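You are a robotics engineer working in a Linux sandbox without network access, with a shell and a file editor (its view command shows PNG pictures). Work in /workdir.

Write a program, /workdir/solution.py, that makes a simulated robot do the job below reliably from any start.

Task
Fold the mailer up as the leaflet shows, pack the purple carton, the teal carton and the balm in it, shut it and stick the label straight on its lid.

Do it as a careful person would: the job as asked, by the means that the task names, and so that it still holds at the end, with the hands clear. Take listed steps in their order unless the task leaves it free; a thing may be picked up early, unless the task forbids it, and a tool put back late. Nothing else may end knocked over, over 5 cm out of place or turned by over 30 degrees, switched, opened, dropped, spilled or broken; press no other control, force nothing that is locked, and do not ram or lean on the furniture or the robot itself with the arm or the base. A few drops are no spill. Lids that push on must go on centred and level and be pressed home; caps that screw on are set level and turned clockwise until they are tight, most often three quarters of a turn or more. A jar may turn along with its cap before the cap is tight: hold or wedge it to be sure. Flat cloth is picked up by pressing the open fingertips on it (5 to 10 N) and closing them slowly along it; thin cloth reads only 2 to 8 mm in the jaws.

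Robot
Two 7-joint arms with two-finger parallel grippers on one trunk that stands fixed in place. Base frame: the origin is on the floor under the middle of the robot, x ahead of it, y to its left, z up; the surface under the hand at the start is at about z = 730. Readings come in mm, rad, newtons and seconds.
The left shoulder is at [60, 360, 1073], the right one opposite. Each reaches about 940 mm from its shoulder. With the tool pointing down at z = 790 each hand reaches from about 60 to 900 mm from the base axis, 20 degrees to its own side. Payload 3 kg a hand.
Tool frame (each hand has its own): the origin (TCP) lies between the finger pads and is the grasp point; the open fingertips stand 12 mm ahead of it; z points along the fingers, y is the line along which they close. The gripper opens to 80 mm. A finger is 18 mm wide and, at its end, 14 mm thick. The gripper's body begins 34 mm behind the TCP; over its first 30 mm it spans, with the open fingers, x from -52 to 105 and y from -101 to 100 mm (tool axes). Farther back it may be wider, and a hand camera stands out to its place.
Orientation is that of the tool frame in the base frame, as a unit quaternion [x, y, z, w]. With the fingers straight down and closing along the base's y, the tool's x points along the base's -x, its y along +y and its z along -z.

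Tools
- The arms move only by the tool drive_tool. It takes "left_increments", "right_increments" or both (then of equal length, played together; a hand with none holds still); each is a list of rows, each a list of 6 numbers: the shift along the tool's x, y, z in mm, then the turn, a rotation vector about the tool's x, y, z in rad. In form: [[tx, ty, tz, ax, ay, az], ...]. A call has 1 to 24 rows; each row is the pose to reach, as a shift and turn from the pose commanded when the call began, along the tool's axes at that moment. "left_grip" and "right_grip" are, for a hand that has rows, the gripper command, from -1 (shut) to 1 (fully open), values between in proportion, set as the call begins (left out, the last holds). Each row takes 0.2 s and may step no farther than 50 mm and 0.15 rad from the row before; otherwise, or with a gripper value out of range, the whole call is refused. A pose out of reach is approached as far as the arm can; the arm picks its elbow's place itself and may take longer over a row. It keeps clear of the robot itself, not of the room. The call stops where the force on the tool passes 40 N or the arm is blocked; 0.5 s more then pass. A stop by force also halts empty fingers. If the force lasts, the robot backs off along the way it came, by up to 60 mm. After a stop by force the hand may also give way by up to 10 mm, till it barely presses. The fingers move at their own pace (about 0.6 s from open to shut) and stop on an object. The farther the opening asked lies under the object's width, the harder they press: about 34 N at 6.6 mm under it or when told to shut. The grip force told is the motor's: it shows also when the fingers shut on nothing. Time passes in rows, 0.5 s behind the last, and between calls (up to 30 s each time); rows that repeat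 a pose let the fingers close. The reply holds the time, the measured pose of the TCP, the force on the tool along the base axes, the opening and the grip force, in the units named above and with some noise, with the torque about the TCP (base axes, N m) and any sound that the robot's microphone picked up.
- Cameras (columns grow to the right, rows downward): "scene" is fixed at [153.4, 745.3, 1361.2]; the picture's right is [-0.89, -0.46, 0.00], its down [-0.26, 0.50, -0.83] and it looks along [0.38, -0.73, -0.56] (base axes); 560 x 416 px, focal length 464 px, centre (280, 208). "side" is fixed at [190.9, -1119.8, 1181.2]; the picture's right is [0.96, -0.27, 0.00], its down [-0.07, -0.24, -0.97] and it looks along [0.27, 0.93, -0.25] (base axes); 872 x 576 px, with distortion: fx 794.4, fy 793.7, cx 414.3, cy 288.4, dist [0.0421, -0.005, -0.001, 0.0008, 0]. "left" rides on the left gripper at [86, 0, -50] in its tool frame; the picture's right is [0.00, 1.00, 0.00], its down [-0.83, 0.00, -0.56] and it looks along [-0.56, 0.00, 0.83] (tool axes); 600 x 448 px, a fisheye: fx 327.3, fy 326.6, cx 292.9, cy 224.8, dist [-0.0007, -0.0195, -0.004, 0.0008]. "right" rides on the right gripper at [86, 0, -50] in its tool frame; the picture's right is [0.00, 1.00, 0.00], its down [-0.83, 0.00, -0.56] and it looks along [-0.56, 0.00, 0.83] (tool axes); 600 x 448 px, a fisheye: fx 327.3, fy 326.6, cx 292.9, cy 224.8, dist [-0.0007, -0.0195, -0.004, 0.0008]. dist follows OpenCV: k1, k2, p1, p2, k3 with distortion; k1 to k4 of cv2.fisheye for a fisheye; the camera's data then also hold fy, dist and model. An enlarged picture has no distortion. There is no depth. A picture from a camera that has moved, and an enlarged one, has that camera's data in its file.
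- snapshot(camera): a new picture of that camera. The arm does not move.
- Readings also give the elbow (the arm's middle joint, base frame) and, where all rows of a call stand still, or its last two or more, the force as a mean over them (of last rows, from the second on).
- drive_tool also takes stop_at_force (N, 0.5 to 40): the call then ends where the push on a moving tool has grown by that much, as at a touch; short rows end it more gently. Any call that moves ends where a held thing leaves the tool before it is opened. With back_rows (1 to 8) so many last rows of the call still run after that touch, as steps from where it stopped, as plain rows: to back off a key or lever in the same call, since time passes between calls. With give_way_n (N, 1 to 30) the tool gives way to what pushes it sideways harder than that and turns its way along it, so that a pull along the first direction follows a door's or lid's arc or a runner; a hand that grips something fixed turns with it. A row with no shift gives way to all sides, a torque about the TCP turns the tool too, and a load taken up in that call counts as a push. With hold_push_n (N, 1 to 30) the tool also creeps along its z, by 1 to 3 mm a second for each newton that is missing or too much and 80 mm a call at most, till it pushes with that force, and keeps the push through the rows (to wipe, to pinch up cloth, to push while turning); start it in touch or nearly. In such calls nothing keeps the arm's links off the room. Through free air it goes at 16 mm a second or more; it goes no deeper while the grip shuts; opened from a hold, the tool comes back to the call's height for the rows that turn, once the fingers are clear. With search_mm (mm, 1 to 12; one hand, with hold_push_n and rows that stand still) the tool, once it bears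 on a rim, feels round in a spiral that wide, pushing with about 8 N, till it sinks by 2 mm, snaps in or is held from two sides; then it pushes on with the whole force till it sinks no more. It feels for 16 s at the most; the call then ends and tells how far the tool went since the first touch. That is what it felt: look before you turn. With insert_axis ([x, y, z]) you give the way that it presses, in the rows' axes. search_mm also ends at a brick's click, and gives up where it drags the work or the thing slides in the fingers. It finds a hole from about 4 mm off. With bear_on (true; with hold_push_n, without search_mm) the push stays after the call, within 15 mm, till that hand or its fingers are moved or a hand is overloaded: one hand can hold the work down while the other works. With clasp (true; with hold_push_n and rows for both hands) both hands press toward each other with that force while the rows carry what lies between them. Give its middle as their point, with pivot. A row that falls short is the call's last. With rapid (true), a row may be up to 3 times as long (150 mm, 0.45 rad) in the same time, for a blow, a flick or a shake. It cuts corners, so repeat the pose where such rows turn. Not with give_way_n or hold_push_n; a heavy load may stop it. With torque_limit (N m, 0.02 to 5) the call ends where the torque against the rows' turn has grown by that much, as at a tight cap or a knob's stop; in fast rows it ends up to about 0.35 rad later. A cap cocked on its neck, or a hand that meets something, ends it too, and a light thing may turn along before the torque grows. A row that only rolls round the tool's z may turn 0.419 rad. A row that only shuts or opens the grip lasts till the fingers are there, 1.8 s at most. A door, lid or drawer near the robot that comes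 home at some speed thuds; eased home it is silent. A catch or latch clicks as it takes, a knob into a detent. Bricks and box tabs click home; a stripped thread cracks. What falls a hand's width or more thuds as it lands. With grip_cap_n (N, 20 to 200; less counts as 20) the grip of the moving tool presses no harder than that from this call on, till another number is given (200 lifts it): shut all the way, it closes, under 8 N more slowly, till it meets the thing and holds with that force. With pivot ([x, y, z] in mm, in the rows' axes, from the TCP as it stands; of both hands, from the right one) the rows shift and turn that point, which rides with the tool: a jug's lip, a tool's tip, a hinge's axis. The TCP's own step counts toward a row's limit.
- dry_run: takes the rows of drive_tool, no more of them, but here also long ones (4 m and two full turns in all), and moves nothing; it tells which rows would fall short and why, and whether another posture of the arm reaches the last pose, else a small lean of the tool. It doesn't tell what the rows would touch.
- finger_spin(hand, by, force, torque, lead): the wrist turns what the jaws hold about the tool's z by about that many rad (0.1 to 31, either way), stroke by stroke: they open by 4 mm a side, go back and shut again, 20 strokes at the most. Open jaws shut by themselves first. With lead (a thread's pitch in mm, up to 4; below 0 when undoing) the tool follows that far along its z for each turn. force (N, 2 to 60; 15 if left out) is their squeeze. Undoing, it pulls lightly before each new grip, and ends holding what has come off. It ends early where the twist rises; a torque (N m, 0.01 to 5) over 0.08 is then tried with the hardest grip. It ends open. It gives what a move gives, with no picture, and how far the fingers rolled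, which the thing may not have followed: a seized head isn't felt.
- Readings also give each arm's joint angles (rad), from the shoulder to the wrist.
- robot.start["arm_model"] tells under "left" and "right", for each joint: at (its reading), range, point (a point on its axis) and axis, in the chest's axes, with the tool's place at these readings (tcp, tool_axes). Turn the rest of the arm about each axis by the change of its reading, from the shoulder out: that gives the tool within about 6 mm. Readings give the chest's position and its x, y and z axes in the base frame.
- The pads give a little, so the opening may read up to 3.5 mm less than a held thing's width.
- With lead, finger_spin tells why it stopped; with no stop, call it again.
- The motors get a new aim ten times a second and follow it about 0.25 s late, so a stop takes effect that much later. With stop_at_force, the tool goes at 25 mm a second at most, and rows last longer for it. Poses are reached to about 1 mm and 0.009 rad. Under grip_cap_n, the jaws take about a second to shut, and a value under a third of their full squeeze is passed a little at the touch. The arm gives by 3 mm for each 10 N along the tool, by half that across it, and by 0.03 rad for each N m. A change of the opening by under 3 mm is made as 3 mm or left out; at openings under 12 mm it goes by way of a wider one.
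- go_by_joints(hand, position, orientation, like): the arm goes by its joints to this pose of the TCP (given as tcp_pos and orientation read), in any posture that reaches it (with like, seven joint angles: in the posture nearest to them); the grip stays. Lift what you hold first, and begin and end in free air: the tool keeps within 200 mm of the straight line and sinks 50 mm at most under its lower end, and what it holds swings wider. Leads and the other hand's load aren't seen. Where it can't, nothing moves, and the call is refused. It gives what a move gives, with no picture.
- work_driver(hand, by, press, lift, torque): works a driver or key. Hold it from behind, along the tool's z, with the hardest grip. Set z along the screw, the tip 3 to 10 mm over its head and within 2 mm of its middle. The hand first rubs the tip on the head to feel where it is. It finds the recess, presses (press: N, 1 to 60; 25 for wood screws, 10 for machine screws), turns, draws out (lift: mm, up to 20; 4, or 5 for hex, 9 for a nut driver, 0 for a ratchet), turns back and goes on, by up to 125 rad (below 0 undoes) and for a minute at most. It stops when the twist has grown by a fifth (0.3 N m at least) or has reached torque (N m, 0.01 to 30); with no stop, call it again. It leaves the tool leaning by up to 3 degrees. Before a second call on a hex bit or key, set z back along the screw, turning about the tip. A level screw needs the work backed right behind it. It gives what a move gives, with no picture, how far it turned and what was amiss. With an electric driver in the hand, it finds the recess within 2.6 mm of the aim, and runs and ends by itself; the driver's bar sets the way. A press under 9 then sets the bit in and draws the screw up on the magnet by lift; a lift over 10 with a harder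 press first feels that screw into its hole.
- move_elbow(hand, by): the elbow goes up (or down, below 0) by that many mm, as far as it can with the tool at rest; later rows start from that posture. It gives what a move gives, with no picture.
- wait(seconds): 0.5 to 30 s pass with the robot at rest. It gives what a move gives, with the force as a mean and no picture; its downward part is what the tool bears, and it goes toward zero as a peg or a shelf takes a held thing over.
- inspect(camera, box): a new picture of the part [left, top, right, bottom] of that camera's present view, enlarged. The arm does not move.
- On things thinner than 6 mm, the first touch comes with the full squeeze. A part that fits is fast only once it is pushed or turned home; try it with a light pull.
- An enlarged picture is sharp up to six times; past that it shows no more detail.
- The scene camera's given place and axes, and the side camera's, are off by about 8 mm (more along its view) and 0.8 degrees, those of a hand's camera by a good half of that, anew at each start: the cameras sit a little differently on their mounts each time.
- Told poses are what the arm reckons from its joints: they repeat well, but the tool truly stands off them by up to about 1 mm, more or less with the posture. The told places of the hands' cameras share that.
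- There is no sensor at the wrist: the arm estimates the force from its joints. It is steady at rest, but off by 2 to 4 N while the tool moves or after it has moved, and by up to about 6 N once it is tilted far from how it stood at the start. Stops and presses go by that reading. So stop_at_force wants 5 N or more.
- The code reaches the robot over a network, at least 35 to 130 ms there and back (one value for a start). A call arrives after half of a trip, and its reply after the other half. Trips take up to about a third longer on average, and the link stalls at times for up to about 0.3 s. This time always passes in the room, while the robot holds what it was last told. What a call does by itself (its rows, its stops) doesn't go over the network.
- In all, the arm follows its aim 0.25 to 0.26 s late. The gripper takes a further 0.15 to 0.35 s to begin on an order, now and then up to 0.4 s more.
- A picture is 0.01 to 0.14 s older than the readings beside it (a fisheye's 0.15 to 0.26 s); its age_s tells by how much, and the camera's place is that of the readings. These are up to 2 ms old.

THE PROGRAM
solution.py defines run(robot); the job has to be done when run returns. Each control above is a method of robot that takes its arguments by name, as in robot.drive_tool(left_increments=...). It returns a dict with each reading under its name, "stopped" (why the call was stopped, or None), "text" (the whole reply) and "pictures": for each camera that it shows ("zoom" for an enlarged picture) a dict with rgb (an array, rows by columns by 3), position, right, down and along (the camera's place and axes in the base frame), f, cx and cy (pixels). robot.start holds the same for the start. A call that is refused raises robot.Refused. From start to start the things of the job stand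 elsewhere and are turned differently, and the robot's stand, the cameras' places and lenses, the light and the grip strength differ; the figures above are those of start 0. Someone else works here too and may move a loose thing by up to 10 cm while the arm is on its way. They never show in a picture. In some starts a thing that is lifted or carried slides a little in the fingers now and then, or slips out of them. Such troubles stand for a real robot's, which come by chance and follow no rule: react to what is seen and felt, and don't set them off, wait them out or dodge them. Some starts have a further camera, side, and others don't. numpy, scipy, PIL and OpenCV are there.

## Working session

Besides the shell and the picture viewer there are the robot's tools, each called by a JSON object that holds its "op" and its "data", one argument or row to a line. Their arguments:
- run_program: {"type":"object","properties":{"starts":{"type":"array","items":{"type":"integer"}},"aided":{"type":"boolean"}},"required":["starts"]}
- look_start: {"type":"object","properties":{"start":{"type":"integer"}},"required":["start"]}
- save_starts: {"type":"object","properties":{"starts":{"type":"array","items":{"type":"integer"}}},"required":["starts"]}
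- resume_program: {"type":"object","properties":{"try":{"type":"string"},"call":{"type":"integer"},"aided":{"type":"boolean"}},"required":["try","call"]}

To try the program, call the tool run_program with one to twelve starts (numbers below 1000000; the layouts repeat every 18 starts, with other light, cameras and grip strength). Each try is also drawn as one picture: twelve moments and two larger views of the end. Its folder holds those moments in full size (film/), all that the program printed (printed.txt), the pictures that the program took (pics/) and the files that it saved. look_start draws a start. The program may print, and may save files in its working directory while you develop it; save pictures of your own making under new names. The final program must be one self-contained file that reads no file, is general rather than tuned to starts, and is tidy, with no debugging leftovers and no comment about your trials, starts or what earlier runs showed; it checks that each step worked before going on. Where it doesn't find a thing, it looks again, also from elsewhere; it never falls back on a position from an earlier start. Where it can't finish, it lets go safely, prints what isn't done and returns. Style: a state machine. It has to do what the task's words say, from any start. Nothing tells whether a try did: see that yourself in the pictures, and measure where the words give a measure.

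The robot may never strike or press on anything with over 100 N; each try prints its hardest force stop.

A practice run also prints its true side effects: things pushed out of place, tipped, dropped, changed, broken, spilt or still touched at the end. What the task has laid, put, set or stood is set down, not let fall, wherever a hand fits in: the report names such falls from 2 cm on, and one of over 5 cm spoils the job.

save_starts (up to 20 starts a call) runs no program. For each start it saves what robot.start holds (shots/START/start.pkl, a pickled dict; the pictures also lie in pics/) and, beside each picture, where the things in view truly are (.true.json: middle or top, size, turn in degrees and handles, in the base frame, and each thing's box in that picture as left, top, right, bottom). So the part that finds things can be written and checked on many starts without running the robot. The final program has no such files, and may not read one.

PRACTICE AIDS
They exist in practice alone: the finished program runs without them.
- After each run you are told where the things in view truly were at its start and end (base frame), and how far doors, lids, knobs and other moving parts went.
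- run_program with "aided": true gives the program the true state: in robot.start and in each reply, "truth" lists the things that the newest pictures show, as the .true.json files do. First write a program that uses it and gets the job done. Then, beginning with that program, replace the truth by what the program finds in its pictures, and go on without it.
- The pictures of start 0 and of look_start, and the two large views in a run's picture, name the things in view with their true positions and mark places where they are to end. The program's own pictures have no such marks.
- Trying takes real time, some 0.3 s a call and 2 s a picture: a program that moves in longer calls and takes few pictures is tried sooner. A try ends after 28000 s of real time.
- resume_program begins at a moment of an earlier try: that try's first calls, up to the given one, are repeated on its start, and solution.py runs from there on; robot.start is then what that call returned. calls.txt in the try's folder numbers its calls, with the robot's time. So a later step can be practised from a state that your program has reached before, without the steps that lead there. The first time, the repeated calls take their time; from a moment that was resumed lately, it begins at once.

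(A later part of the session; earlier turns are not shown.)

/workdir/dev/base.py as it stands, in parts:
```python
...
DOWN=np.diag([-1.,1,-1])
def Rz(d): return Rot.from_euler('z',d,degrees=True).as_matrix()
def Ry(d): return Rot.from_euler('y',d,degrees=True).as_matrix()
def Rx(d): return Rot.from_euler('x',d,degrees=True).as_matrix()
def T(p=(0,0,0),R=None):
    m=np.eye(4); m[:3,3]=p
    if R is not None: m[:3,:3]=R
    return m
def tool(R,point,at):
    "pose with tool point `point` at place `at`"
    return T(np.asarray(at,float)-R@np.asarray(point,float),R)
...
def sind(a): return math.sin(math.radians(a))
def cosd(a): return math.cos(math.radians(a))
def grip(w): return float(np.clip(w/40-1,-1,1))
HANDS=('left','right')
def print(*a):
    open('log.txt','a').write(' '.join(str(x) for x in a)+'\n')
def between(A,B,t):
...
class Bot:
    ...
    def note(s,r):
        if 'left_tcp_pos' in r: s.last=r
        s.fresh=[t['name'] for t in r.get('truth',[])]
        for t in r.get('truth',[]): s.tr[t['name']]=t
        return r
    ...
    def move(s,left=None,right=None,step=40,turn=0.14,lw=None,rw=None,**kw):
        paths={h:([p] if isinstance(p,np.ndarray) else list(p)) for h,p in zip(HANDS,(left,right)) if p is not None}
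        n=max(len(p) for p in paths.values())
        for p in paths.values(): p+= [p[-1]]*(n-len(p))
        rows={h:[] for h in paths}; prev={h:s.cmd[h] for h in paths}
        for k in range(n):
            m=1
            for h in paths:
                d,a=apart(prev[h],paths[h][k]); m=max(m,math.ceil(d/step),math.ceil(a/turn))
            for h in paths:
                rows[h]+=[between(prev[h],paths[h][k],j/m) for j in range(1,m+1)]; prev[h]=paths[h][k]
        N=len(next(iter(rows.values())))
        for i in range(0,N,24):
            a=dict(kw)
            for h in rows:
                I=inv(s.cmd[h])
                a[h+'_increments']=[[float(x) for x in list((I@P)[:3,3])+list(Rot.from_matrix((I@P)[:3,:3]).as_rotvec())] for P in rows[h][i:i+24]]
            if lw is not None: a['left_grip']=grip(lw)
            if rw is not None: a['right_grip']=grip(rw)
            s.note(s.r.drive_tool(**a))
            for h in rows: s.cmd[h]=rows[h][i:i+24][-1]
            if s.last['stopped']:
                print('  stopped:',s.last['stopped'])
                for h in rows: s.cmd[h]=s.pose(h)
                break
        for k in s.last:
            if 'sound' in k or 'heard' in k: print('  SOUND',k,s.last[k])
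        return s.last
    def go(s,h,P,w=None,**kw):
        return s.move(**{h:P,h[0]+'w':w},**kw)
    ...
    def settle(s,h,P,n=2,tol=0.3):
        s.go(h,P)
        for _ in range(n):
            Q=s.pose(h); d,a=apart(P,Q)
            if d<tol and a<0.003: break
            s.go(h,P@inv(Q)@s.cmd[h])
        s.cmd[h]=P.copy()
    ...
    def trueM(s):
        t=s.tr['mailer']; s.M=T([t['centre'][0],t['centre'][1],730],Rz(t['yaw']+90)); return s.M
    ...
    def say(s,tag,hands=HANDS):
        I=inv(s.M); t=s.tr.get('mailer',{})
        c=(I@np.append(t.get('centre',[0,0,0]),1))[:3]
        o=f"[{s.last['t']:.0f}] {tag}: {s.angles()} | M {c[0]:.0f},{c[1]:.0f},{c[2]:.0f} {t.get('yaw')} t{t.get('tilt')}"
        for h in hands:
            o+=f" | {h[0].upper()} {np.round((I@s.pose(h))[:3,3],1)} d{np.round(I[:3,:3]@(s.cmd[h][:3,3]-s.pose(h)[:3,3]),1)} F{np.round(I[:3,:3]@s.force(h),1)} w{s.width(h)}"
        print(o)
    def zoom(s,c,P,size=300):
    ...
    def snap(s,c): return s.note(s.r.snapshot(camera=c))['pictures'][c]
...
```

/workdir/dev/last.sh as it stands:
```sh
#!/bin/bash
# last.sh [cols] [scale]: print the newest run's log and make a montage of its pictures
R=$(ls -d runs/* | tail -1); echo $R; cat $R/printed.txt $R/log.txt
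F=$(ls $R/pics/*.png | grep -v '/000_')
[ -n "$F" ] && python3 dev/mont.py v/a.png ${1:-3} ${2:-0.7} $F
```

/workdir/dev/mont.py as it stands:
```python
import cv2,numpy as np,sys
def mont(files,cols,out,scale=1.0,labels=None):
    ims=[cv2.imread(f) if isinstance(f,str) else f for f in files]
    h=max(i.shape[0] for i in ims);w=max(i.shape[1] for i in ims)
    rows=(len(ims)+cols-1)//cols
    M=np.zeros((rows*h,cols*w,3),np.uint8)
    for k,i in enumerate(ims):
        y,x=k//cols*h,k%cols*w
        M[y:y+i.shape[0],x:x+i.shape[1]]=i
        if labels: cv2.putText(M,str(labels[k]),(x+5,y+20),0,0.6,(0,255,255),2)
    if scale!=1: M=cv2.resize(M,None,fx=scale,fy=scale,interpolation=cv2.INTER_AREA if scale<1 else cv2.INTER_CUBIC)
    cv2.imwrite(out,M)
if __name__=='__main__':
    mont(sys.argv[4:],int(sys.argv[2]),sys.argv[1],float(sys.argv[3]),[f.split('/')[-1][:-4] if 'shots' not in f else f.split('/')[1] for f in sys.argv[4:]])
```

View /workdir/v/a.png

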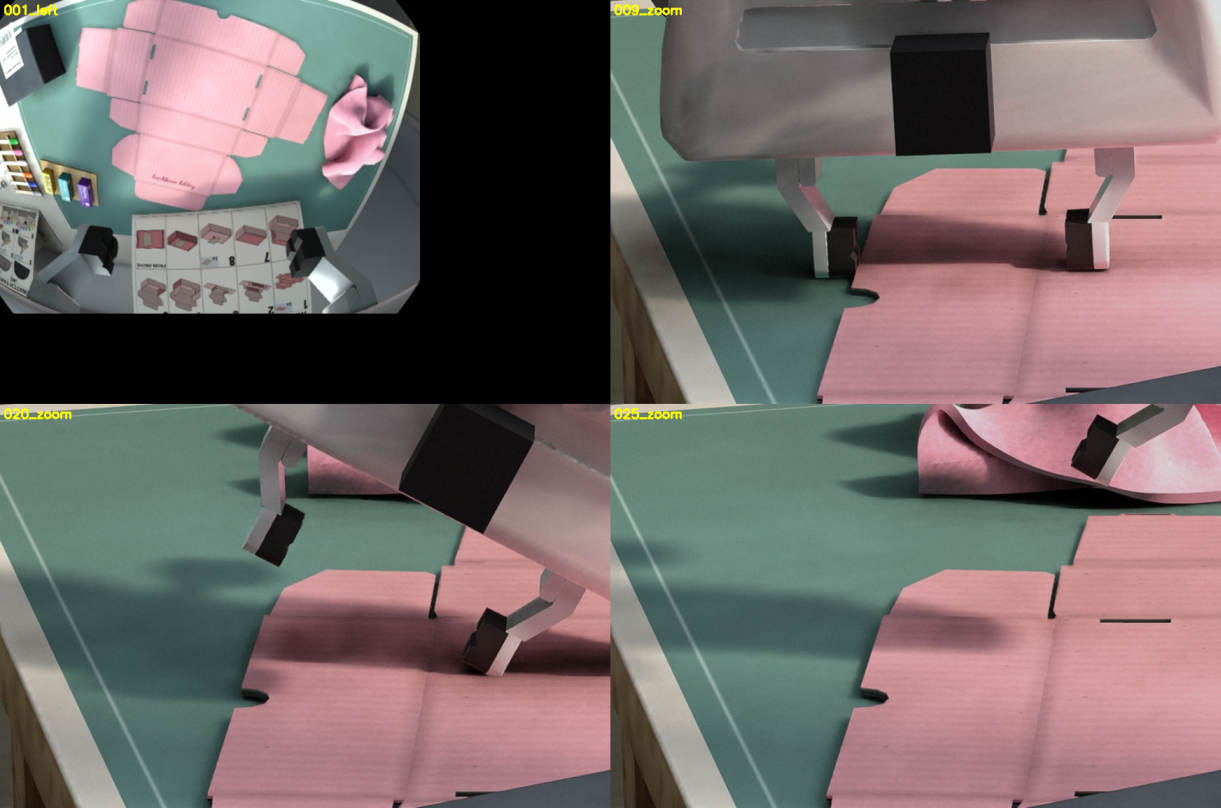

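```bash
cd /workdir; cat dev/base.py > solution.py; cat >> solution.py <<'E'
def run(robot):
    b=Bot(robot); M=b.trueM()
    b.snap('left')
    Rh=Rx(25)@Rz(90)@DOWN
    H=lambda z: M@tool(Rh,[9,0,12],[5,-42,z])
    def P(tilt,w,ub,zb,v=20,pitch=22):
        R=Ry(-tilt)@Rx(-pitch)@Rz(-90)@DOWN
        return M@tool(R,[9,-w/2,12],[ub,v+9,zb])
    b.move(left=P(3,80,-131,60),right=H(60))
    b.go('right',H(10))
    b.go('right',H(-11),step=3); b.say('hold')
    h='left'
    b.settle(h,P(3,80,-131,8)); b.say('above')
    b.go(h,P(3,80,-131,-1.0)); b.say('down')
    b.go(h,P(3,80,-113,-1.0),step=3); b.say('u')
    def arc(a,pre=11): 
        L=62.5-pre
        return P(3,80,-61.5-L*cosd(a),-1+L*sind(a)+min(a,10)*0.2)
    for a in (3,6,10,15,20,25,30,35,40,45,50):
        b.go(h,arc(a),step=2); b.say('a%d'%a,[h])
    b.snap('left')
    for d in (5,5,5,5,10,10,10):
        b.go(h,T(M[:3,:3]@[-d,0,-d*.5])@b.cmd[h],step=3); b.say('release',[h])
    b.go(h,T([0,0,80])@b.cmd[h]); b.say('up')
    b.note(robot.wait(seconds=10)); b.say('wait')
    b.note(robot.wait(seconds=30)); b.say('wait')
    b.zoom('side',[-60,35,30],300)
E
```

```text
(no output)
```

{"op": "run_program", "data": {
  "starts": [0],
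  "aided": true
}}

```text
start 0: the program ran to its end; ended at 75 s after 32 calls; force stops 1, the hardest at 40 N; side effects: swap box is still touched; picture: runs/010_start0/film.png
truly, at the start (base frame, mm): mailer middle [529.0, 147.0, 731.0], turned -106.0 degrees; purple carton middle [774.0, -134.0, 749.0], turned -12.0 degrees; mailer inside top [533.0, 146.0, 733.0], turned -106.0 degrees; teal carton middle [760.0, -189.0, 749.0], turned -15.0 degrees; balm middle [746.0, -244.0, 747.0], turned -18.0 degrees; label middle [410.0, -187.0, 805.0], turned -76.0 degrees; label feeder middle [447.0, -178.0, 767.0], turned -76.0 degrees; swatch stick middle [624.0, -368.0, 748.0], turned 89.0 degrees; swatch stick middle [658.0, -368.0, 748.0], turned 90.0 degrees; mailer front wall middle [440.0, 173.0, 731.0], turned to 0.0 degrees (shut 90.0, open 0.0); swatch stick middle [691.0, -368.0, 748.0], turned 91.0 degrees; mailer back wall middle [618.0, 121.0, 731.0], turned to -0.0 degrees (shut 90.0, open 0.0); mailer left outer wall middle [565.0, 272.0, 731.0], turned to 0.0 degrees (shut 90.0, open 0.0); mailer right outer wall middle [492.0, 23.0, 731.0], turned to 0.0 degrees (shut 90.0, open 0.0); mailer left front ear middle [475.0, 291.0, 731.0], turned to -0.0 degrees (shut 90.0, open 0.0); mailer right front ear middle [406.0, 56.0, 731.0], turned to -0.0 degrees (shut 90.0, open 0.0)
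truly, at the end (base frame, mm): mailer middle [537.0, 144.0, 731.0], turned -108.0 degrees; purple carton middle [774.0, -134.0, 749.0], turned -12.0 degrees; mailer inside top [541.0, 143.0, 733.0], turned -108.0 degrees; teal carton middle [760.0, -189.0, 749.0], turned -15.0 degrees; balm middle [746.0, -244.0, 747.0], turned -18.0 degrees; label middle [410.0, -187.0, 805.0], turned -76.0 degrees; mailer right outer wall middle [497.0, 21.0, 732.0], turned to 0.0 degrees (shut 90.0, open 0.0); mailer back wall middle [626.0, 115.0, 731.0], turned to -0.0 degrees (shut 90.0, open 0.0); mailer front wall middle [449.0, 173.0, 732.0], turned to 0.2 degrees (shut 90.0, open 0.0); mailer right back ear middle [587.0, 0.0, 732.0], turned to 0.1 degrees (shut 90.0, open 0.0); mailer right front ear middle [412.0, 56.0, 732.0], turned to 0.0 degrees (shut 90.0, open 0.0); mailer right wall top middle [486.0, -12.0, 732.0], turned to -0.0 degrees (shut 90.0, open 0.0); mailer left front ear middle [488.0, 289.0, 732.0], turned to -0.0 degrees (shut 90.0, open 0.0); mailer right inner wall middle [476.0, -45.0, 732.0], turned to -0.0 degrees (shut 90.0, open 0.0); mailer left outer wall middle [578.0, 268.0, 732.0], turned to 0.0 degrees (shut 90.0, open 0.0); mailer left back ear middle [663.0, 232.0, 732.0], turned to 0.0 degrees (shut 90.0, open 0.0)
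truly, parts that move: mailer front wall turns from 90 (shut) to 0 (open) degrees: 0 at the start, 0 to 11 on the way, 0.2 at the end; mailer back wall turns from 90 (shut) to 0 (open) degrees: -0 at the start, -0 to -0 on the way, -0 at the end; mailer left outer wall turns from 90 (shut) to 0 (open) degrees: 0 at the start, 0 to 0.1 on the way, 0 at the end; mailer right outer wall turns from 90 (shut) to 0 (open) degrees: 0 at the start, 0 to 0 on the way, 0 at the end; mailer left front ear turns from 90 (shut) to 0 (open) degrees: -0 at the start, -0 to -0 on the way, -0 at the end; mailer right front ear turns from 90 (shut) to 0 (open) degrees: -0 at the start, -0 to -0 on the way, 0 at the end; mailer right back ear turns from 90 (shut) to 0 (open) degrees: 0 at the start, 0 to 0.1 on the way, 0.1 at the end; mailer right wall top turns from 90 (shut) to 0 (open) degrees: 0 at the start, 0 to 0 on the way, -0 at the end
```

```bash
cd /workdir; dev/last.sh 3 0.6
```

```text
runs/010_start0
[6] hold:  | M 0,0,1 -106.0 t0 | L [-92.2 24.8 76.8] d[0.4 0.3 -0.2] F[-1.7 0.4 1.4] w80.1 | R [4.7 -39.1 17.7] d[0.3 0.2 -14.0] F[-6.2 -10.0 29.4] w79.8
[9] above:  | M 0,0,1 -106.0 t0 | L [-91.2 25.2 24.8] d[-0.6 -0.1 -0.2] F[-2.4 1.1 0.1] w80.1 | R [4.8 -39.1 17.7] d[0.2 0.2 -14.0] F[-6.1 -9.6 28.7] w79.8
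[10] down:  | M 0,0,1 -106.0 t0 | L [-91.2 25.1 17.2] d[-0.7 0.0 -1.6] F[-1.3 -0.1 6.9] w80.1 | R [4.8 -39.1 17.7] d[0.2 0.2 -14.0] F[-6.3 -9.3 29.1] w79.8
[12] u:  | M 6,1,1 -107.0 t0 | L [-78.3 27.7 16.1] d[4.5 -2.5 -0.5] F[-16.2 6.5 8.3] w80.1 | R [8.8 -38.7 17.9] d[-3.8 -0.2 -14.2] F[0.3 -7.2 26.5] w79.8
[12] a3: FW=0.4 | M 7,0,1 -107.0 t0 | L [-76.9 27.3 17.0] d[3.1 -2.1 1.9] F[-13.3 7.6 0.2] w80.1
[14] a6: FW=3.0 | M 7,0,1 -107.0 t0 | L [-76.8 27.4 20.0] d[3.3 -2.2 2.2] F[-11.5 6.3 0.7] w80.1
[15] a10: FW=6.7 | M 7,0,1 -107.0 t0 | L [-76.3 27.4 23.8] d[3.3 -2.3 2.7] F[-13.3 7.4 0.3] w80.1
[16] a15: FW=11.0 | M 8,0,1 -107.0 t0 | L [-75.2 27.6 28.8] d[3.2 -2.5 2.1] F[-13.6 6.9 -0.1] w80.1
  stopped: stopped in row 3 (right hand): the force on the tool passed its limit at 40 N (the readings are from after the stop); the commanded pose is now the measured one
[17] a20:  | M 9,-1,1 -108.0 t0 | L [-74.2 27.8 32.3] d[0.0 0.0 0.0] F[-2.3 1.1 0.2] w80.1
[19] a25:  | M 9,-1,1 -108.0 t0 | L [-68.6 25.1 39.7] d[-0.4 0.1 -0.4] F[-2.9 1.4 -0.5] w80.1
[20] a30:  | M 9,-1,1 -108.0 t0 | L [-66.8 24.8 43.5] d[-0.1 0.3 -0.2] F[-2.4 1.3 -0.7] w80.1
[21] a35:  | M 9,-1,1 -108.0 t0 | L [-64.2 24.4 47.2] d[-0.3 0.7 -0.1] F[-2.4 0.4 -1.6] w80.1
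[22] a40:  | M 9,-1,1 -108.0 t0 | L [-61.5 24.3 51.2] d[-0.3 0.9 -0.5] F[-1.9 0.5 -1.4] w80.1
[23] a45:  | M 9,-1,1 -108.0 t0 | L [-58.2 24.6 53.9] d[-0.5 0.5 0.1] F[-1.4 1.6 -1.9] w80.1
[25] a50:  | M 9,-1,1 -108.0 t0 | L [-54.7 25.0 57.2] d[-0.7 0.2 -0.2] F[-2.1 1.3 -0.8] w80.1
[26] release:  | M 9,-1,1 -108.0 t0 | L [-60.1 25.0 54.8] d[-0.3 0.2 -0.3] F[-1.6 0.4 0.5] w80.1
[27] release:  | M 9,-1,1 -108.0 t0 | L [-65.6 24.9 51.9] d[0.2 0.3 0.1] F[-2.6 2.5 0.6] w80.1
[28] release:  | M 9,-1,1 -108.0 t0 | L [-69.1 24.8 50.1] d[-1.3 0.3 -0.6] F[-2.4 1.7 -0.5] w80.1
[28] release:  | M 9,-1,1 -108.0 t0 | L [-75.1 24.7 47.4] d[-0.3 0.5 -0.4] F[-2.2 2.0 -0.7] w80.1
[30] release:  | M 9,-1,1 -108.0 t0 | L [-84.9 24.3 42.3] d[-0.5 0.8 -0.3] F[-1.2 -0.0 -0.6] w80.1
[31] release:  | M 9,-1,1 -108.0 t0 | L [-95.0 24.6 37.3] d[-0.5 0.6 -0.3] F[-0.8 1.2 -0.3] w80.1
[33] release:  | M 9,-1,1 -108.0 t0 | L [-105.0 24.6 31.9] d[-0.5 0.5 0.1] F[-1.5 -0.0 0.0] w80.1
[34] up:  | M 9,-1,2 -108.0 t0 | L [-105.8 24.8 112.7] d[0.4 0.4 -0.7] F[-1.0 1.2 0.0] w80.1 | R [10.4 -39.1 18.0] d[-5.4 0.1 -14.3] F[1.0 -2.7 3.3] w79.8
[44] wait:  | M 9,-1,1 -108.0 t0 | L [-105.4 24.7 112.5] d[-0.0 0.4 -0.5] F[-1.1 0.7 -0.1] w80.1 | R [10.4 -39.1 17.9] d[-5.4 0.1 -14.2] F[-0.2 -2.2 3.9] w79.8
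[75] wait:  | M 9,-1,1 -108.0 t0 | L [-105.4 24.7 112.5] d[-0.0 0.4 -0.5] F[-1.2 0.6 -0.2] w80.1 | R [10.4 -39.1 18.0] d[-5.4 0.1 -14.3] F[0.0 -2.2 3.9] w80.1
```

```bash
cd /workdir; cat dev/base.py > solution.py; cat >> solution.py <<'E'
def run(robot):
    b=Bot(robot); M=b.trueM()
    b.snap('left')
    Rh=Rx(10)@Rz(90)@DOWN
    H=lambda z: M@tool(Rh,[9,0,12],[-62,-70,z])
    def P(tilt,w,vb,zb,u=-86):
        R=Rx(-tilt)@DOWN
        return M@tool(R,[0,w/2,12],[u,vb,zb])
    b.move(left=P(3,80,158,60),right=H(60))
    b.go('right',H(10))
    b.go('right',H(-6),step=3); b.say('hold')
    h='left'
    b.settle(h,P(3,80,158,8)); b.say('above')
    b.go(h,P(3,80,158,0)); b.say('down')
    b.go(h,P(3,80,147.5,0),step=3); b.say('u')
    def arc(a,pre=4.5,low=0): 
        L=57-pre
        return P(3,80,95+L*cosd(a),L*sind(a)+min(a,10)*0.1-low)
    for a in (3,6,10,15,20,25,30,35,40,45,50):
        b.go(h,arc(a),step=2); b.say('a%d'%a,[h])
    b.go(h,[arc(a) for a in (45,40,35,30)],step=2); b.say('back',[h])
    b.go(h,arc(30,-4),step=2); b.say('release',[h])
    b.note(robot.wait(seconds=10)); b.say('wait',[h])
    b.zoom('side',[-60,100,30],300)
    # push with the pad from below the edge
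    for A in (70,90,110,130):
        a0=b.tr['mailer left front ear']['now']
        b.go(h,[T([0,0,30])@b.cmd[h],P(3,80,160,80),P(3,80,160,max(2,57*sind(a0)-9))])
        for a in np.linspace(a0,A,5):
            b.go(h,P(3,80,95+(57*cosd(a) if a<90 else 48*cosd(a))+1.5,max(2,57*sind(a)-9) if a<90 else 48*sind(a)),step=4); b.say('push%d'%a,[h])
        b.go(h,T(M[:3,:3]@[0,55,0])@b.cmd[h],step=4); b.say('release',[h])
        b.note(robot.wait(seconds=10)); b.say('wait',[h])
    b.note(robot.wait(seconds=30)); b.say('wait',[h])
    b.note(robot.wait(seconds=30)); b.say('wait',[h])
    b.zoom('side',[-60,100,30],300)
E
```

```text
(no output)
```

{"op": "run_program", "data": {
  "starts": [0],
  "aided": true
}}

```text
start 0: the program ran to its end; ended at 189 s after 59 calls; force stops 0; side effects: swap box is still touched; swap box front is still touched; picture: runs/011_start0/film.png
truly, at the start (base frame, mm): mailer middle [529.0, 147.0, 731.0], turned -106.0 degrees; purple carton middle [774.0, -134.0, 749.0], turned -12.0 degrees; mailer inside top [533.0, 146.0, 733.0], turned -106.0 degrees; teal carton middle [760.0, -189.0, 749.0], turned -15.0 degrees; balm middle [746.0, -244.0, 747.0], turned -18.0 degrees; label middle [410.0, -187.0, 805.0], turned -76.0 degrees; label feeder middle [447.0, -178.0, 767.0], turned -76.0 degrees; swatch stick middle [624.0, -368.0, 748.0], turned 89.0 degrees; swatch stick middle [658.0, -368.0, 748.0], turned 90.0 degrees; mailer front wall middle [440.0, 173.0, 731.0], turned to 0.0 degrees (shut 90.0, open 0.0); swatch stick middle [691.0, -368.0, 748.0], turned 91.0 degrees; mailer back wall middle [618.0, 121.0, 731.0], turned to -0.0 degrees (shut 90.0, open 0.0); mailer left outer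 wall middle [565.0, 272.0, 731.0], turned to 0.0 degrees (shut 90.0, open 0.0); mailer right outer wall middle [492.0, 23.0, 731.0], turned to 0.0 degrees (shut 90.0, open 0.0); mailer left front ear middle [475.0, 291.0, 731.0], turned to -0.0 degrees (shut 90.0, open 0.0); mailer right front ear middle [406.0, 56.0, 731.0], turned to -0.0 degrees (shut 90.0, open 0.0)
truly, at the end (base frame, mm): mailer middle [529.0, 147.0, 732.0], turned -106.0 degrees; purple carton middle [774.0, -134.0, 749.0], turned -12.0 degrees; mailer inside top [533.0, 146.0, 733.0], turned -106.0 degrees; teal carton middle [760.0, -189.0, 749.0], turned -15.0 degrees; balm middle [746.0, -244.0, 747.0], turned -18.0 degrees; label middle [410.0, -187.0, 805.0], turned -76.0 degrees; mailer left front ear middle [472.0, 280.0, 754.0], turned to 53.6 degrees (shut 90.0, open 0.0); mailer right front ear middle [407.0, 55.0, 732.0], turned to 0.0 degrees (shut 90.0, open 0.0); mailer front wall middle [440.0, 173.0, 731.0], turned to -0.0 degrees (shut 90.0, open 0.0); mailer right outer wall middle [493.0, 23.0, 731.0], turned to 0.0 degrees (shut 90.0, open 0.0); mailer left outer wall middle [566.0, 272.0, 732.0], turned to -0.0 degrees (shut 90.0, open 0.0); mailer right wall top middle [484.0, -11.0, 732.0], turned to -0.0 degrees (shut 90.0, open 0.0); mailer left wall top middle [575.0, 306.0, 732.0], turned to -0.0 degrees (shut 90.0, open 0.0); mailer left inner wall middle [585.0, 339.0, 732.0], turned to -0.0 degrees (shut 90.0, open 0.0); mailer right inner wall middle [474.0, -44.0, 732.0], turned to 0.0 degrees (shut 90.0, open 0.0); mailer right back ear middle [583.0, 4.0, 731.0], turned to 0.0 degrees (shut 90.0, open 0.0)
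truly, parts that move: mailer front wall turns from 90 (shut) to 0 (open) degrees: 0 at the start, 0 to 0 on the way, -0 at the end; mailer back wall turns from 90 (shut) to 0 (open) degrees: -0 at the start, -0 to -0 on the way, -0 at the end; mailer left outer wall turns from 90 (shut) to 0 (open) degrees: 0 at the start, 0 to 0 on the way, -0 at the end; mailer right outer wall turns from 90 (shut) to 0 (open) degrees: 0 at the start, 0 to 0 on the way, 0 at the end; mailer left front ear turns from 90 (shut) to 0 (open) degrees: -0 at the start, -0 to 99.1 on the way, 53.6 at the end; mailer right front ear turns from 90 (shut) to 0 (open) degrees: -0 at the start, -0 to -0 on the way, 0 at the end; mailer left wall top turns from 90 (shut) to 0 (open) degrees: 0 at the start, 0 to 0 on the way, -0 at the end; mailer right wall top turns from 90 (shut) to 0 (open) degrees: 0 at the start, 0 to 0 on the way, -0 at the end
```

```bash
cd /workdir; dev/last.sh 3 0.6 | sed 's/| M.*| L/| L/'
```

```text
runs/011_start0
[6] hold:  | L [-86.6 118.5 74.3] d[0.6 0.2 -0.2] F[0.3 0.3 0.6] w80.1 | R [-61.9 -62.7 16.7] d[-0.1 -0.5 -9.3] F[-4.0 -4.5 18.9] w80.1
[8] above:  | L [-85.7 118.2 22.1] d[-0.3 0.5 -0.0] F[-1.2 0.1 1.8] w80.1 | R [-61.8 -62.6 16.7] d[-0.2 -0.6 -9.3] F[-3.8 -3.9 18.0] w80.1
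[9] down:  | L [-85.7 118.7 15.1] d[-0.3 0.0 -1.0] F[-0.9 -0.4 2.3] w79.8 | R [-61.8 -62.6 16.7] d[-0.2 -0.6 -9.3] F[-3.7 -3.7 17.8] w80.1
[10] u:  | L [-85.7 113.4 14.5] d[-0.3 -5.2 -0.4] F[-1.8 13.9 2.9] w80.1 | R [-61.8 -62.6 16.7] d[-0.2 -0.6 -9.3] F[-4.0 -4.5 18.6] w80.1
[11] a3: LFE=2.2 | L [-85.7 113.0 17.0] d[-0.3 -4.9 0.1] F[-2.0 14.1 1.3] w80.1
[12] a6: LFE=5.7 | L [-85.7 112.7 20.7] d[-0.3 -4.9 -0.5] F[-1.2 11.6 1.5] w80.1
[14] a10: LFE=10.0 | L [-85.6 112.0 24.7] d[-0.4 -4.7 -0.5] F[-0.5 11.8 2.8] w80.1
[15] a15: LFE=14.7 | L [-85.5 110.9 29.3] d[-0.5 -4.5 -0.6] F[-2.3 13.7 2.3] w80.1
[16] a20: LFE=19.5 | L [-85.7 109.5 33.9] d[-0.3 -4.5 -0.9] F[-1.4 12.0 3.1] w80.1
[17] a25: LFE=25.1 | L [-85.6 107.6 39.2] d[-0.4 -4.3 -1.9] F[-0.9 12.4 3.4] w80.1
[18] a30: LFE=30.0 | L [-85.7 105.1 43.5] d[-0.3 -3.9 -2.2] F[-1.6 12.5 4.5] w80.1
[19] a35: LFE=34.6 | L [-85.7 103.0 47.2] d[-0.3 -4.3 -2.0] F[-1.8 11.4 4.4] w80.1
[21] a40: LFE=39.8 | L [-85.5 100.0 51.5] d[-0.5 -4.1 -2.7] F[-3.0 9.7 6.1] w80.1
[22] a45: LFE=44.3 | L [-85.5 96.8 54.9] d[-0.5 -4.0 -2.7] F[-4.1 10.6 7.8] w80.1
[23] a50: LFE=49.5 | L [-85.5 93.0 58.4] d[-0.5 -3.6 -3.1] F[-3.4 8.8 8.5] w80.1
[26] back: LFE=30.0 | L [-85.6 105.1 43.5] d[-0.4 -3.9 -2.2] F[-1.3 10.6 7.1] w80.1
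[27] release: LFE=22.2 | L [-85.4 109.2 46.0] d[-0.6 -0.7 -0.4] F[-1.1 0.7 0.1] w80.1
[38] wait: LFE=22.2 | L [-85.5 109.2 45.9] d[-0.5 -0.7 -0.3] F[-1.1 0.7 0.1] w80.1
[41] push22: LFE=22.2 | L [-85.5 110.6 27.2] d[-0.5 -0.7 -0.6] F[-0.3 1.1 0.3] w80.1
[42] push34: LFE=31.7 | L [-85.8 105.0 37.4] d[-0.2 -0.7 -0.3] F[-1.7 4.1 3.0] w80.1
[43] push46: LFE=44.4 | L [-85.4 97.6 46.7] d[-0.6 -0.9 -0.6] F[0.7 2.4 1.7] w80.1
[44] push58: LFE=56.7 | L [-86.0 88.1 53.4] d[0.0 -0.8 0.0] F[-1.4 2.3 1.1] w80.1
[45] push70: LFE=68.5 | L [-85.8 77.7 58.8] d[-0.2 -1.0 -0.2] F[0.3 1.6 0.2] w80.1
[49] release: LFE=32.2 | L [-85.5 131.6 58.8] d[-0.5 0.0 -0.2] F[1.1 -0.4 0.6] w80.1
[59] wait: LFE=32.2 | L [-85.5 131.5 58.9] d[-0.5 0.1 -0.3] F[1.1 -0.5 0.6] w80.1
[62] push32: LFE=32.2 | L [-85.8 105.9 35.8] d[-0.2 -0.5 -0.3] F[0.3 0.5 1.7] w80.1
[63] push46: LFE=46.2 | L [-85.6 96.5 47.1] d[-0.4 -0.2 -0.6] F[-1.4 0.4 0.0] w80.1
[65] push61: LFE=60.3 | L [-85.4 85.3 55.8] d[-0.6 -0.5 -0.8] F[-1.1 1.2 -1.0] w80.1
[66] push75: LFE=75.1 | L [-85.9 71.6 60.5] d[-0.1 -0.2 -0.2] F[-1.3 1.3 -1.0] w80.1
[68] push90: LFE=88.5 | L [-85.6 59.0 64.8] d[-0.4 -1.8 -2.7] F[-0.9 7.2 5.0] w80.1
[71] release: LFE=42.7 | L [-85.4 112.3 62.5] d[-0.6 -0.1 -0.4] F[-0.7 1.5 0.5] w80.1
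[81] wait: LFE=42.7 | L [-85.3 112.1 62.5] d[-0.7 0.1 -0.4] F[-0.7 1.4 0.5] w80.1
[84] push42: LFE=42.7 | L [-85.9 99.7 43.8] d[-0.1 -0.6 -0.1] F[-0.2 1.2 0.2] w80.1
[86] push59: LFE=58.6 | L [-85.8 86.7 54.5] d[-0.2 -0.6 -0.3] F[0.6 1.1 -0.3] w80.1
[88] push76: LFE=75.6 | L [-85.6 71.4 61.4] d[-0.4 -0.7 -0.9] F[0.7 1.6 0.8] w80.1
[89] push93: LFE=92.0 | L [-85.7 56.1 64.8] d[-0.3 -1.5 -2.8] F[-1.3 5.8 4.6] w80.1
[90] push110: LFE=98.8 | L [-85.5 50.3 64.9] d[-0.5 -9.5 -5.7] F[-2.8 9.8 9.7] w80.1
[94] release: LFE=50.1 | L [-85.5 103.0 61.0] d[-0.5 -7.3 -1.8] F[-1.1 0.5 0.6] w80.1
[104] wait: LFE=50.1 | L [-85.5 102.9 61.0] d[-0.5 -7.2 -1.8] F[-1.0 0.6 0.6] w80.1
[108] push50: LFE=50.1 | L [-85.9 101.4 51.0] d[-0.1 -7.6 -2.2] F[0.5 1.5 0.4] w80.1
[109] push70: LFE=61.9 | L [-85.3 84.1 60.4] d[-0.7 -7.5 -1.7] F[0.3 1.6 -0.5] w80.1
[111] push90: LFE=82.2 | L [-85.7 65.0 64.5] d[-0.3 -7.8 -2.4] F[-0.1 3.0 2.2] w80.1
[113] push110: LFE=99.1 | L [-85.7 50.5 64.6] d[-0.3 -9.8 -5.4] F[-4.6 10.0 10.0] w80.1
[113] push130: LFE=99.1 | L [-85.7 50.4 64.5] d[-0.3 -24.1 -13.7] F[-4.4 10.0 10.0] w80.1
[117] release: LFE=53.6 | L [-85.8 103.4 60.9] d[-0.2 -22.0 -10.1] F[-0.4 0.7 1.0] w80.1
[127] wait: LFE=53.6 | L [-85.7 103.3 60.9] d[-0.3 -22.0 -10.1] F[-0.4 0.7 0.9] w80.1
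[158] wait: LFE=53.6 | L [-85.8 103.3 60.9] d[-0.2 -21.9 -10.1] F[-0.4 0.8 1.0] w80.1
[188] wait: LFE=53.6 | L [-85.8 103.3 60.9] d[-0.2 -21.9 -10.1] F[-0.6 0.9 1.0] w80.1
```

```bash
cd /workdir; python3 - <<'E'
s=open('dev/base.py').read()
s=s.replace("""            for h in rows: s.cmd[h]=rows[h][i:i+24][-1]
""","""            for h in rows: s.cmd[h]=rows[h][i:i+24][-1]
            for line in s.last['text'].split('\\n'):
                if line.split(':')[0] not in s.last or line.split(':')[0] not in KNOWN: print('  TEXT',line)
""")
s=s.replace("HANDS=('left','right')\n","HANDS=('left','right')\nKNOWN=['t','chest position','chest axes']+[h+x for h in HANDS for x in ('_tcp_pos','_orientation','_ft_force','_wrist_torque','_gripper_width','_gripper_force','_joint angles','_elbow',\" joints allow a turn about the tool's z of\")]\n",1)
s=s.replace("""        for k in s.last:
            if 'sound' in k or 'heard' in k: print('  SOUND',k,s.last[k])
""","")
s=s.replace("                print('  stopped:',s.last['stopped'])\n","")
open('dev/base.py','w').write(s)
E
tail -3 runs/011_start0/calls.txt
cat dev/base.py > solution.py; cat >> solution.py <<'E'
def run(robot):
    b=Bot(robot); M=b.trueM()
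    def P(tilt,w,vb,zb,u=-86):
        R=Rx(-tilt)@DOWN
        return M@tool(R,[0,w/2,12],[u,vb,zb])
    h='left'
    for v,secs in ((95.5,30),(92,30),(89,10),(89,30),(86,10),(86,30),(83,10),(83,30),(83,60)):
        a0=b.tr['mailer left front ear']['now']
        b.go(h,[P(3,80,150,33),P(3,80,97+33/math.tan(math.radians(a0)),33)])
        b.go(h,[P(3,80,100,44),P(3,80,v,44)],step=4); b.say('push%.1f'%v,[h])
        for _ in range(max(1,secs//30)): b.note(robot.wait(seconds=min(30,secs)))
        b.say('held %d'%secs,[h])
        b.go(h,P(3,80,140,44),step=4); b.say('release',[h])
    b.note(robot.wait(seconds=30)); b.say('wait',[h])
E
```

```text
57 157.9 s wait
58 188.4 s wait
59 188.5 s inspect
```

{"op": "resume_program", "data": {
  "try": "011_start0",
  "call": 58,
  "aided": true
}}

```text
start 0: the program ran to its end; ended at 528 s after 38 calls; force stops 0; side effects: swap box is still touched; swap box front is still touched; picture: runs/012_start0/film.png
truly, at the start (base frame, mm): mailer middle [529.0, 147.0, 731.0], turned -106.0 degrees; purple carton middle [774.0, -134.0, 749.0], turned -12.0 degrees; mailer inside top [533.0, 146.0, 733.0], turned -106.0 degrees; teal carton middle [760.0, -189.0, 749.0], turned -15.0 degrees; balm middle [746.0, -244.0, 747.0], turned -18.0 degrees; label middle [410.0, -187.0, 805.0], turned -76.0 degrees; label feeder middle [447.0, -178.0, 767.0], turned -76.0 degrees; swatch stick middle [624.0, -368.0, 748.0], turned 89.0 degrees; swatch stick middle [658.0, -368.0, 748.0], turned 90.0 degrees; mailer front wall middle [440.0, 173.0, 731.0], turned to 0.0 degrees (shut 90.0, open 0.0); swatch stick middle [691.0, -368.0, 748.0], turned 91.0 degrees; mailer back wall middle [618.0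, 121.0, 731.0], turned to -0.0 degrees (shut 90.0, open 0.0); mailer left outer wall middle [565.0, 272.0, 731.0], turned to 0.0 degrees (shut 90.0, open 0.0); mailer right outer wall middle [492.0, 23.0, 731.0], turned to 0.0 degrees (shut 90.0, open 0.0); mailer left front ear middle [475.0, 291.0, 731.0], turned to -0.0 degrees (shut 90.0, open 0.0); mailer right front ear middle [406.0, 56.0, 731.0], turned to -0.0 degrees (shut 90.0, open 0.0)
truly, at the end (base frame, mm): mailer middle [532.0, 146.0, 732.0], turned -106.0 degrees; purple carton middle [774.0, -134.0, 749.0], turned -12.0 degrees; mailer inside top [536.0, 145.0, 733.0], turned -106.0 degrees; teal carton middle [760.0, -189.0, 749.0], turned -15.0 degrees; balm middle [746.0, -244.0, 747.0], turned -18.0 degrees; label middle [410.0, -187.0, 805.0], turned -76.0 degrees; mailer left front ear middle [474.0, 278.0, 754.0], turned to 53.6 degrees (shut 90.0, open 0.0); mailer right front ear middle [410.0, 54.0, 732.0], turned to 0.0 degrees (shut 90.0, open 0.0); mailer front wall middle [442.0, 172.0, 731.0], turned to -0.0 degrees (shut 90.0, open 0.0); mailer right outer wall middle [496.0, 21.0, 732.0], turned to 0.0 degrees (shut 90.0, open 0.0); mailer left outer wall middle [567.0, 272.0, 732.0], turned to -0.0 degrees (shut 90.0, open 0.0); mailer right wall top middle [487.0, -12.0, 732.0], turned to -0.0 degrees (shut 90.0, open 0.0); mailer left wall top middle [577.0, 305.0, 732.0], turned to 0.0 degrees (shut 90.0, open 0.0); mailer left inner wall middle [586.0, 338.0, 732.0], turned to -0.0 degrees (shut 90.0, open 0.0); mailer right inner wall middle [477.0, -45.0, 732.0], turned to -0.0 degrees (shut 90.0, open 0.0); mailer right back ear middle [587.0, 4.0, 732.0], turned to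 0.0 degrees (shut 90.0, open 0.0)
truly, parts that move: mailer front wall turns from 90 (shut) to 0 (open) degrees: 0 at the start, 0 to 0 on the way, -0 at the end; mailer back wall turns from 90 (shut) to 0 (open) degrees: -0 at the start, -0 to -0 on the way, -0 at the end; mailer left outer wall turns from 90 (shut) to 0 (open) degrees: 0 at the start, 0 to 0 on the way, -0 at the end; mailer right outer wall turns from 90 (shut) to 0 (open) degrees: 0 at the start, 0 to 0 on the way, 0 at the end; mailer left front ear turns from 90 (shut) to 0 (open) degrees: -0 at the start, -0 to 99.1 on the way, 53.6 at the end; mailer right front ear turns from 90 (shut) to 0 (open) degrees: -0 at the start, -0 to -0 on the way, 0 at the end; mailer left wall top turns from 90 (shut) to 0 (open) degrees: 0 at the start, 0 to 0 on the way, 0 at the end; mailer right wall top turns from 90 (shut) to 0 (open) degrees: 0 at the start, 0 to 0 on the way, -0 at the end
```

```bash
cd /workdir; dev/last.sh 3 0.6 | sed 's/| M.*| L/| L/'
```

```text
runs/012_start0
[192] push95.5: LFE=81.6 | L [-86.5 63.8 56.6] d[0.5 -7.6 1.5] F[-1.8 22.9 -3.5] w80.1
[222] held 30: LFE=81.5 | L [-86.1 63.6 56.3] d[0.1 -7.5 1.8] F[0.2 21.8 -3.4] w80.1
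[225] release: LFE=53.6 | L [-85.5 100.8 58.1] d[-0.5 -0.2 -0.0] F[-0.1 0.6 2.2] w80.1
[229] push92.0: LFE=82.9 | L [-86.3 61.4 56.4] d[0.3 -8.7 1.7] F[-0.9 26.2 -5.0] w80.1
[259] held 30: LFE=83.0 | L [-86.3 61.1 56.3] d[0.3 -8.4 1.8] F[-1.2 25.8 -4.8] w80.1
[262] release: LFE=53.6 | L [-85.4 100.7 57.7] d[-0.6 0.0 0.4] F[-0.2 1.6 1.2] w80.1
[266] push89.0: LFE=84.5 | L [-86.6 59.1 56.7] d[0.6 -9.5 1.4] F[-3.4 30.6 -5.2] w80.1
[276] held 10: LFE=84.5 | L [-86.5 58.9 56.6] d[0.5 -9.3 1.5] F[-3.2 30.0 -5.2] w80.1
[279] release: LFE=53.6 | L [-86.1 100.0 58.4] d[0.1 0.6 -0.3] F[-0.6 0.6 0.9] w80.1
[283] push89.0: LFE=84.4 | L [-87.0 59.3 56.8] d[1.0 -9.6 1.3] F[-4.1 30.2 -4.7] w80.1
[313] held 30: LFE=84.4 | L [-86.9 58.8 56.8] d[0.9 -9.1 1.3] F[-4.3 27.6 -4.3] w80.1
[316] release: LFE=53.6 | L [-85.8 100.8 58.2] d[-0.2 -0.1 -0.1] F[-1.0 -0.1 0.3] w80.1
[320] push86.0: LFE=84.7 | L [-87.0 58.7 56.4] d[1.0 -12.0 1.7] F[-3.8 29.7 -5.9] w80.1
[330] held 10: LFE=84.7 | L [-86.9 58.5 56.3] d[0.9 -11.8 1.8] F[-3.5 29.3 -6.1] w80.1
[334] release: LFE=53.6 | L [-85.7 101.8 58.3] d[-0.3 -1.1 -0.2] F[-0.9 -0.7 1.1] w80.1
[337] push86.0: LFE=84.8 | L [-86.6 58.4 56.8] d[0.6 -11.7 1.3] F[-3.6 29.7 -3.8] w80.1
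[368] held 30: LFE=84.8 | L [-86.8 58.0 56.9] d[0.8 -11.4 1.2] F[-3.8 28.8 -3.8] w80.1
[371] release: LFE=53.6 | L [-85.7 102.3 58.3] d[-0.3 -1.7 -0.2] F[-0.2 1.3 0.1] w80.1
[375] push83.0: LFE=85.0 | L [-86.7 58.4 56.7] d[0.7 -14.7 1.4] F[-4.4 31.5 -4.0] w80.1
[386] held 10: LFE=85.0 | L [-86.8 58.1 56.7] d[0.8 -14.4 1.4] F[-4.3 31.2 -3.9] w80.1
[389] release: LFE=53.6 | L [-85.9 104.8 58.4] d[-0.1 -4.1 -0.3] F[-0.2 1.2 0.0] w80.1
[394] push83.0: LFE=85.0 | L [-86.3 57.9 56.4] d[0.3 -14.2 1.7] F[-3.6 30.5 -0.3] w80.1
[424] held 30: LFE=85.0 | L [-86.2 57.6 56.4] d[0.2 -13.9 1.7] F[-3.0 29.6 -0.5] w80.1
[428] release: LFE=53.6 | L [-85.6 105.9 57.4] d[-0.4 -5.2 0.7] F[-0.6 0.0 -0.2] w80.1
[432] push83.0: LFE=84.7 | L [-86.2 58.7 57.3] d[0.2 -15.0 0.8] F[-5.9 27.2 0.2] w80.1
[494] held 60: LFE=84.8 | L [-86.1 58.2 57.1] d[0.1 -14.5 1.0] F[-5.5 26.9 1.3] w80.1
[497] release: LFE=53.6 | L [-85.6 105.4 58.2] d[-0.4 -4.7 -0.1] F[-0.3 0.0 -0.7] w80.1
[528] wait: LFE=53.6 | L [-85.5 105.3 58.2] d[-0.5 -4.6 -0.1] F[-0.1 -0.0 -0.7] w80.1ls: cannot access 'runs/012_start0/pics/*.png': No such file or directory
```

```bash
cd /workdir; cat dev/base.py > solution.py; cat >> solution.py <<'E'
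def run(robot):
    b=Bot(robot); M=b.trueM()
    h='left'
    R=Rx(-10)@Rz(-90)@DOWN
    def P(a,r=48,off=0):
        return M@tool(R,[-9,0,12],[-86,95+r*cosd(a)+(1.5+off)*sind(a),1.5+r*sind(a)-(1.5+off)*cosd(a)])
    b.go(h,T([0,0,60])@b.cmd[h]); b.go(h,T(M[:3,:3]@[0,60,0])@b.cmd[h],w=0)
    b.go(h,[T([0,0,60])@P(40,48,8),P(40,48,8)])
    for A in (90,99,99,99,110,110,120,130,140,150,160):
        a0=b.tr['mailer left front ear']['now']
        b.go(h,[P(a) for a in np.arange(a0-5,A,10)]+[P(A)]); b.say('push%.1f'%A,[h])
        b.go(h,[P(a) for a in np.arange(A,40,-10)]); b.say('release',[h])
    b.zoom('side',[-60,100,30],300)
E
```

```text
(no output)
```

{"op": "resume_program", "data": {
  "try": "011_start0",
  "call": 58,
  "aided": true
}}

```text
start 0: the program ran to its end; ended at 241 s after 27 calls; force stops 0; side effects: swap box is still touched; swap box front is still touched; picture: runs/013_start0/film.png
truly, at the start (base frame, mm): mailer middle [529.0, 147.0, 731.0], turned -106.0 degrees; purple carton middle [774.0, -134.0, 749.0], turned -12.0 degrees; mailer inside top [533.0, 146.0, 733.0], turned -106.0 degrees; teal carton middle [760.0, -189.0, 749.0], turned -15.0 degrees; balm middle [746.0, -244.0, 747.0], turned -18.0 degrees; label middle [410.0, -187.0, 805.0], turned -76.0 degrees; label feeder middle [447.0, -178.0, 767.0], turned -76.0 degrees; swatch stick middle [624.0, -368.0, 748.0], turned 89.0 degrees; swatch stick middle [658.0, -368.0, 748.0], turned 90.0 degrees; mailer front wall middle [440.0, 173.0, 731.0], turned to 0.0 degrees (shut 90.0, open 0.0); swatch stick middle [691.0, -368.0, 748.0], turned 91.0 degrees; mailer back wall middle [618.0, 121.0, 731.0], turned to -0.0 degrees (shut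 90.0, open 0.0); mailer left outer wall middle [565.0, 272.0, 731.0], turned to 0.0 degrees (shut 90.0, open 0.0); mailer right outer wall middle [492.0, 23.0, 731.0], turned to 0.0 degrees (shut 90.0, open 0.0); mailer left front ear middle [475.0, 291.0, 731.0], turned to -0.0 degrees (shut 90.0, open 0.0); mailer right front ear middle [406.0, 56.0, 731.0], turned to -0.0 degrees (shut 90.0, open 0.0)
truly, at the end (base frame, mm): mailer middle [529.0, 148.0, 732.0], turned -106.0 degrees; purple carton middle [774.0, -134.0, 749.0], turned -12.0 degrees; mailer inside top [533.0, 146.0, 733.0], turned -106.0 degrees; teal carton middle [760.0, -189.0, 749.0], turned -15.0 degrees; balm middle [746.0, -244.0, 747.0], turned -18.0 degrees; label middle [410.0, -187.0, 805.0], turned -76.0 degrees; mailer left front ear middle [468.0, 266.0, 759.0], turned to 85.2 degrees (shut 90.0, open 0.0); mailer right front ear middle [407.0, 55.0, 732.0], turned to 0.0 degrees (shut 90.0, open 0.0); mailer front wall middle [440.0, 173.0, 731.0], turned to -0.0 degrees (shut 90.0, open 0.0); mailer right outer wall middle [493.0, 23.0, 731.0], turned to 0.0 degrees (shut 90.0, open 0.0); mailer left outer wall middle [566.0, 272.0, 732.0], turned to -0.0 degrees (shut 90.0, open 0.0); mailer left wall top middle [575.0, 306.0, 732.0], turned to -0.0 degrees (shut 90.0, open 0.0); mailer left inner wall middle [585.0, 339.0, 732.0], turned to 0.0 degrees (shut 90.0, open 0.0); mailer right wall top middle [484.0, -11.0, 732.0], turned to -0.0 degrees (shut 90.0, open 0.0); mailer right inner wall middle [474.0, -44.0, 732.0], turned to 0.0 degrees (shut 90.0, open 0.0); mailer right back ear middle [584.0, 4.0, 731.0], turned to 0.0 degrees (shut 90.0, open 0.0)
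truly, parts that move: mailer front wall turns from 90 (shut) to 0 (open) degrees: 0 at the start, 0 to 0 on the way, -0 at the end; mailer back wall turns from 90 (shut) to 0 (open) degrees: -0 at the start, -0 to -0 on the way, -0 at the end; mailer left outer wall turns from 90 (shut) to 0 (open) degrees: 0 at the start, 0 to 0 on the way, -0 at the end; mailer right outer wall turns from 90 (shut) to 0 (open) degrees: 0 at the start, 0 to 0 on the way, 0 at the end; mailer left front ear turns from 90 (shut) to 0 (open) degrees: -0 at the start, -0 to 160.1 on the way, 85.2 at the end; mailer right front ear turns from 90 (shut) to 0 (open) degrees: -0 at the start, -0 to -0 on the way, 0 at the end; mailer right wall top turns from 90 (shut) to 0 (open) degrees: -0 at the start, -0 to -0 on the way, -0 at the end; mailer left wall top turns from 90 (shut) to 0 (open) degrees: -0 at the start, -0 to -0 on the way, -0 at the end
```

```bash
cd /workdir; dev/last.sh 3 0.6 | sed 's/| M.*| L/| L/'
```

```text
runs/013_start0
[196] push90.0: LFE=90.3 | L [-86.3 107.6 59.9] d[0.3 -0.1 -0.1] F[-0.2 1.1 0.4] w0.0
[198] release: LFE=55.6 | L [-86.1 138.0 47.5] d[0.1 -0.1 0.1] F[-1.8 -0.6 1.9] w0.0
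[199] push99.0: LFE=98.8 | L [-86.0 100.4 59.5] d[0.0 -0.5 -0.1] F[-1.0 1.6 0.7] w0.0
[201] release: LFE=55.0 | L [-85.7 138.5 46.8] d[-0.3 0.0 0.2] F[-0.6 1.7 1.1] w0.0
[203] push99.0: LFE=99.4 | L [-86.1 100.3 59.4] d[0.1 -0.3 -0.0] F[-0.7 2.9 0.1] w0.0
[205] release: LFE=55.4 | L [-86.1 139.3 47.0] d[0.1 -0.7 -0.0] F[-0.8 0.5 1.2] w0.0
[206] push99.0: LFE=99.1 | L [-85.9 100.3 59.7] d[-0.1 -0.4 -0.3] F[-0.9 2.3 0.6] w0.0
[208] release: LFE=56.0 | L [-85.9 139.4 47.3] d[-0.1 -0.9 -0.3] F[-0.6 1.1 0.3] w0.0
[210] push110.0: LFE=110.4 | L [-86.7 91.0 57.9] d[0.7 -0.1 -0.5] F[-1.2 1.6 1.8] w0.0
[212] release: LFE=58.7 | L [-85.4 138.0 48.2] d[-0.6 -0.0 -0.6] F[-0.6 0.3 -0.2] w0.0
[214] push110.0: LFE=110.6 | L [-86.0 90.9 57.9] d[-0.0 0.0 -0.5] F[-0.3 2.1 1.0] w0.0
[216] release: LFE=60.3 | L [-86.1 138.4 47.9] d[0.1 -0.5 -0.3] F[-0.3 -0.6 1.4] w0.0
[218] push120.0: LFE=120.1 | L [-85.9 83.9 53.7] d[-0.1 -0.6 0.4] F[-0.5 1.0 1.3] w0.0
[220] release: LFE=63.8 | L [-85.7 137.7 47.6] d[-0.3 0.2 -0.0] F[-0.1 1.1 1.7] w0.0
[223] push130.0: LFE=129.9 | L [-85.9 76.7 50.1] d[-0.1 -0.5 -0.6] F[-2.9 2.1 1.4] w0.0
[225] release: LFE=68.6 | L [-85.9 138.0 47.9] d[-0.1 -0.0 -0.3] F[-1.4 -0.2 1.1] w0.0
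[228] push140.0: LFE=140.1 | L [-85.8 70.5 44.1] d[-0.2 -0.4 -0.3] F[-0.9 1.2 1.9] w0.0
[230] release: LFE=73.6 | L [-86.1 138.8 47.7] d[0.1 -0.9 -0.1] F[-1.3 0.2 -0.6] w0.0
[233] push150.0: LFE=149.9 | L [-85.7 65.4 37.5] d[-0.3 -0.3 -0.4] F[-1.7 1.8 1.4] w0.0
[236] release: LFE=79.4 | L [-85.6 138.6 47.0] d[-0.4 -0.6 0.6] F[-1.1 0.5 0.7] w0.0
[238] push160.0: LFE=160.1 | L [-85.6 61.4 30.0] d[-0.4 -0.0 -0.4] F[0.0 1.8 1.8] w0.0
[241] release: LFE=85.2 | L [-86.3 138.1 47.8] d[0.3 -0.1 -0.2] F[-2.0 -1.1 1.4] w0.0
```

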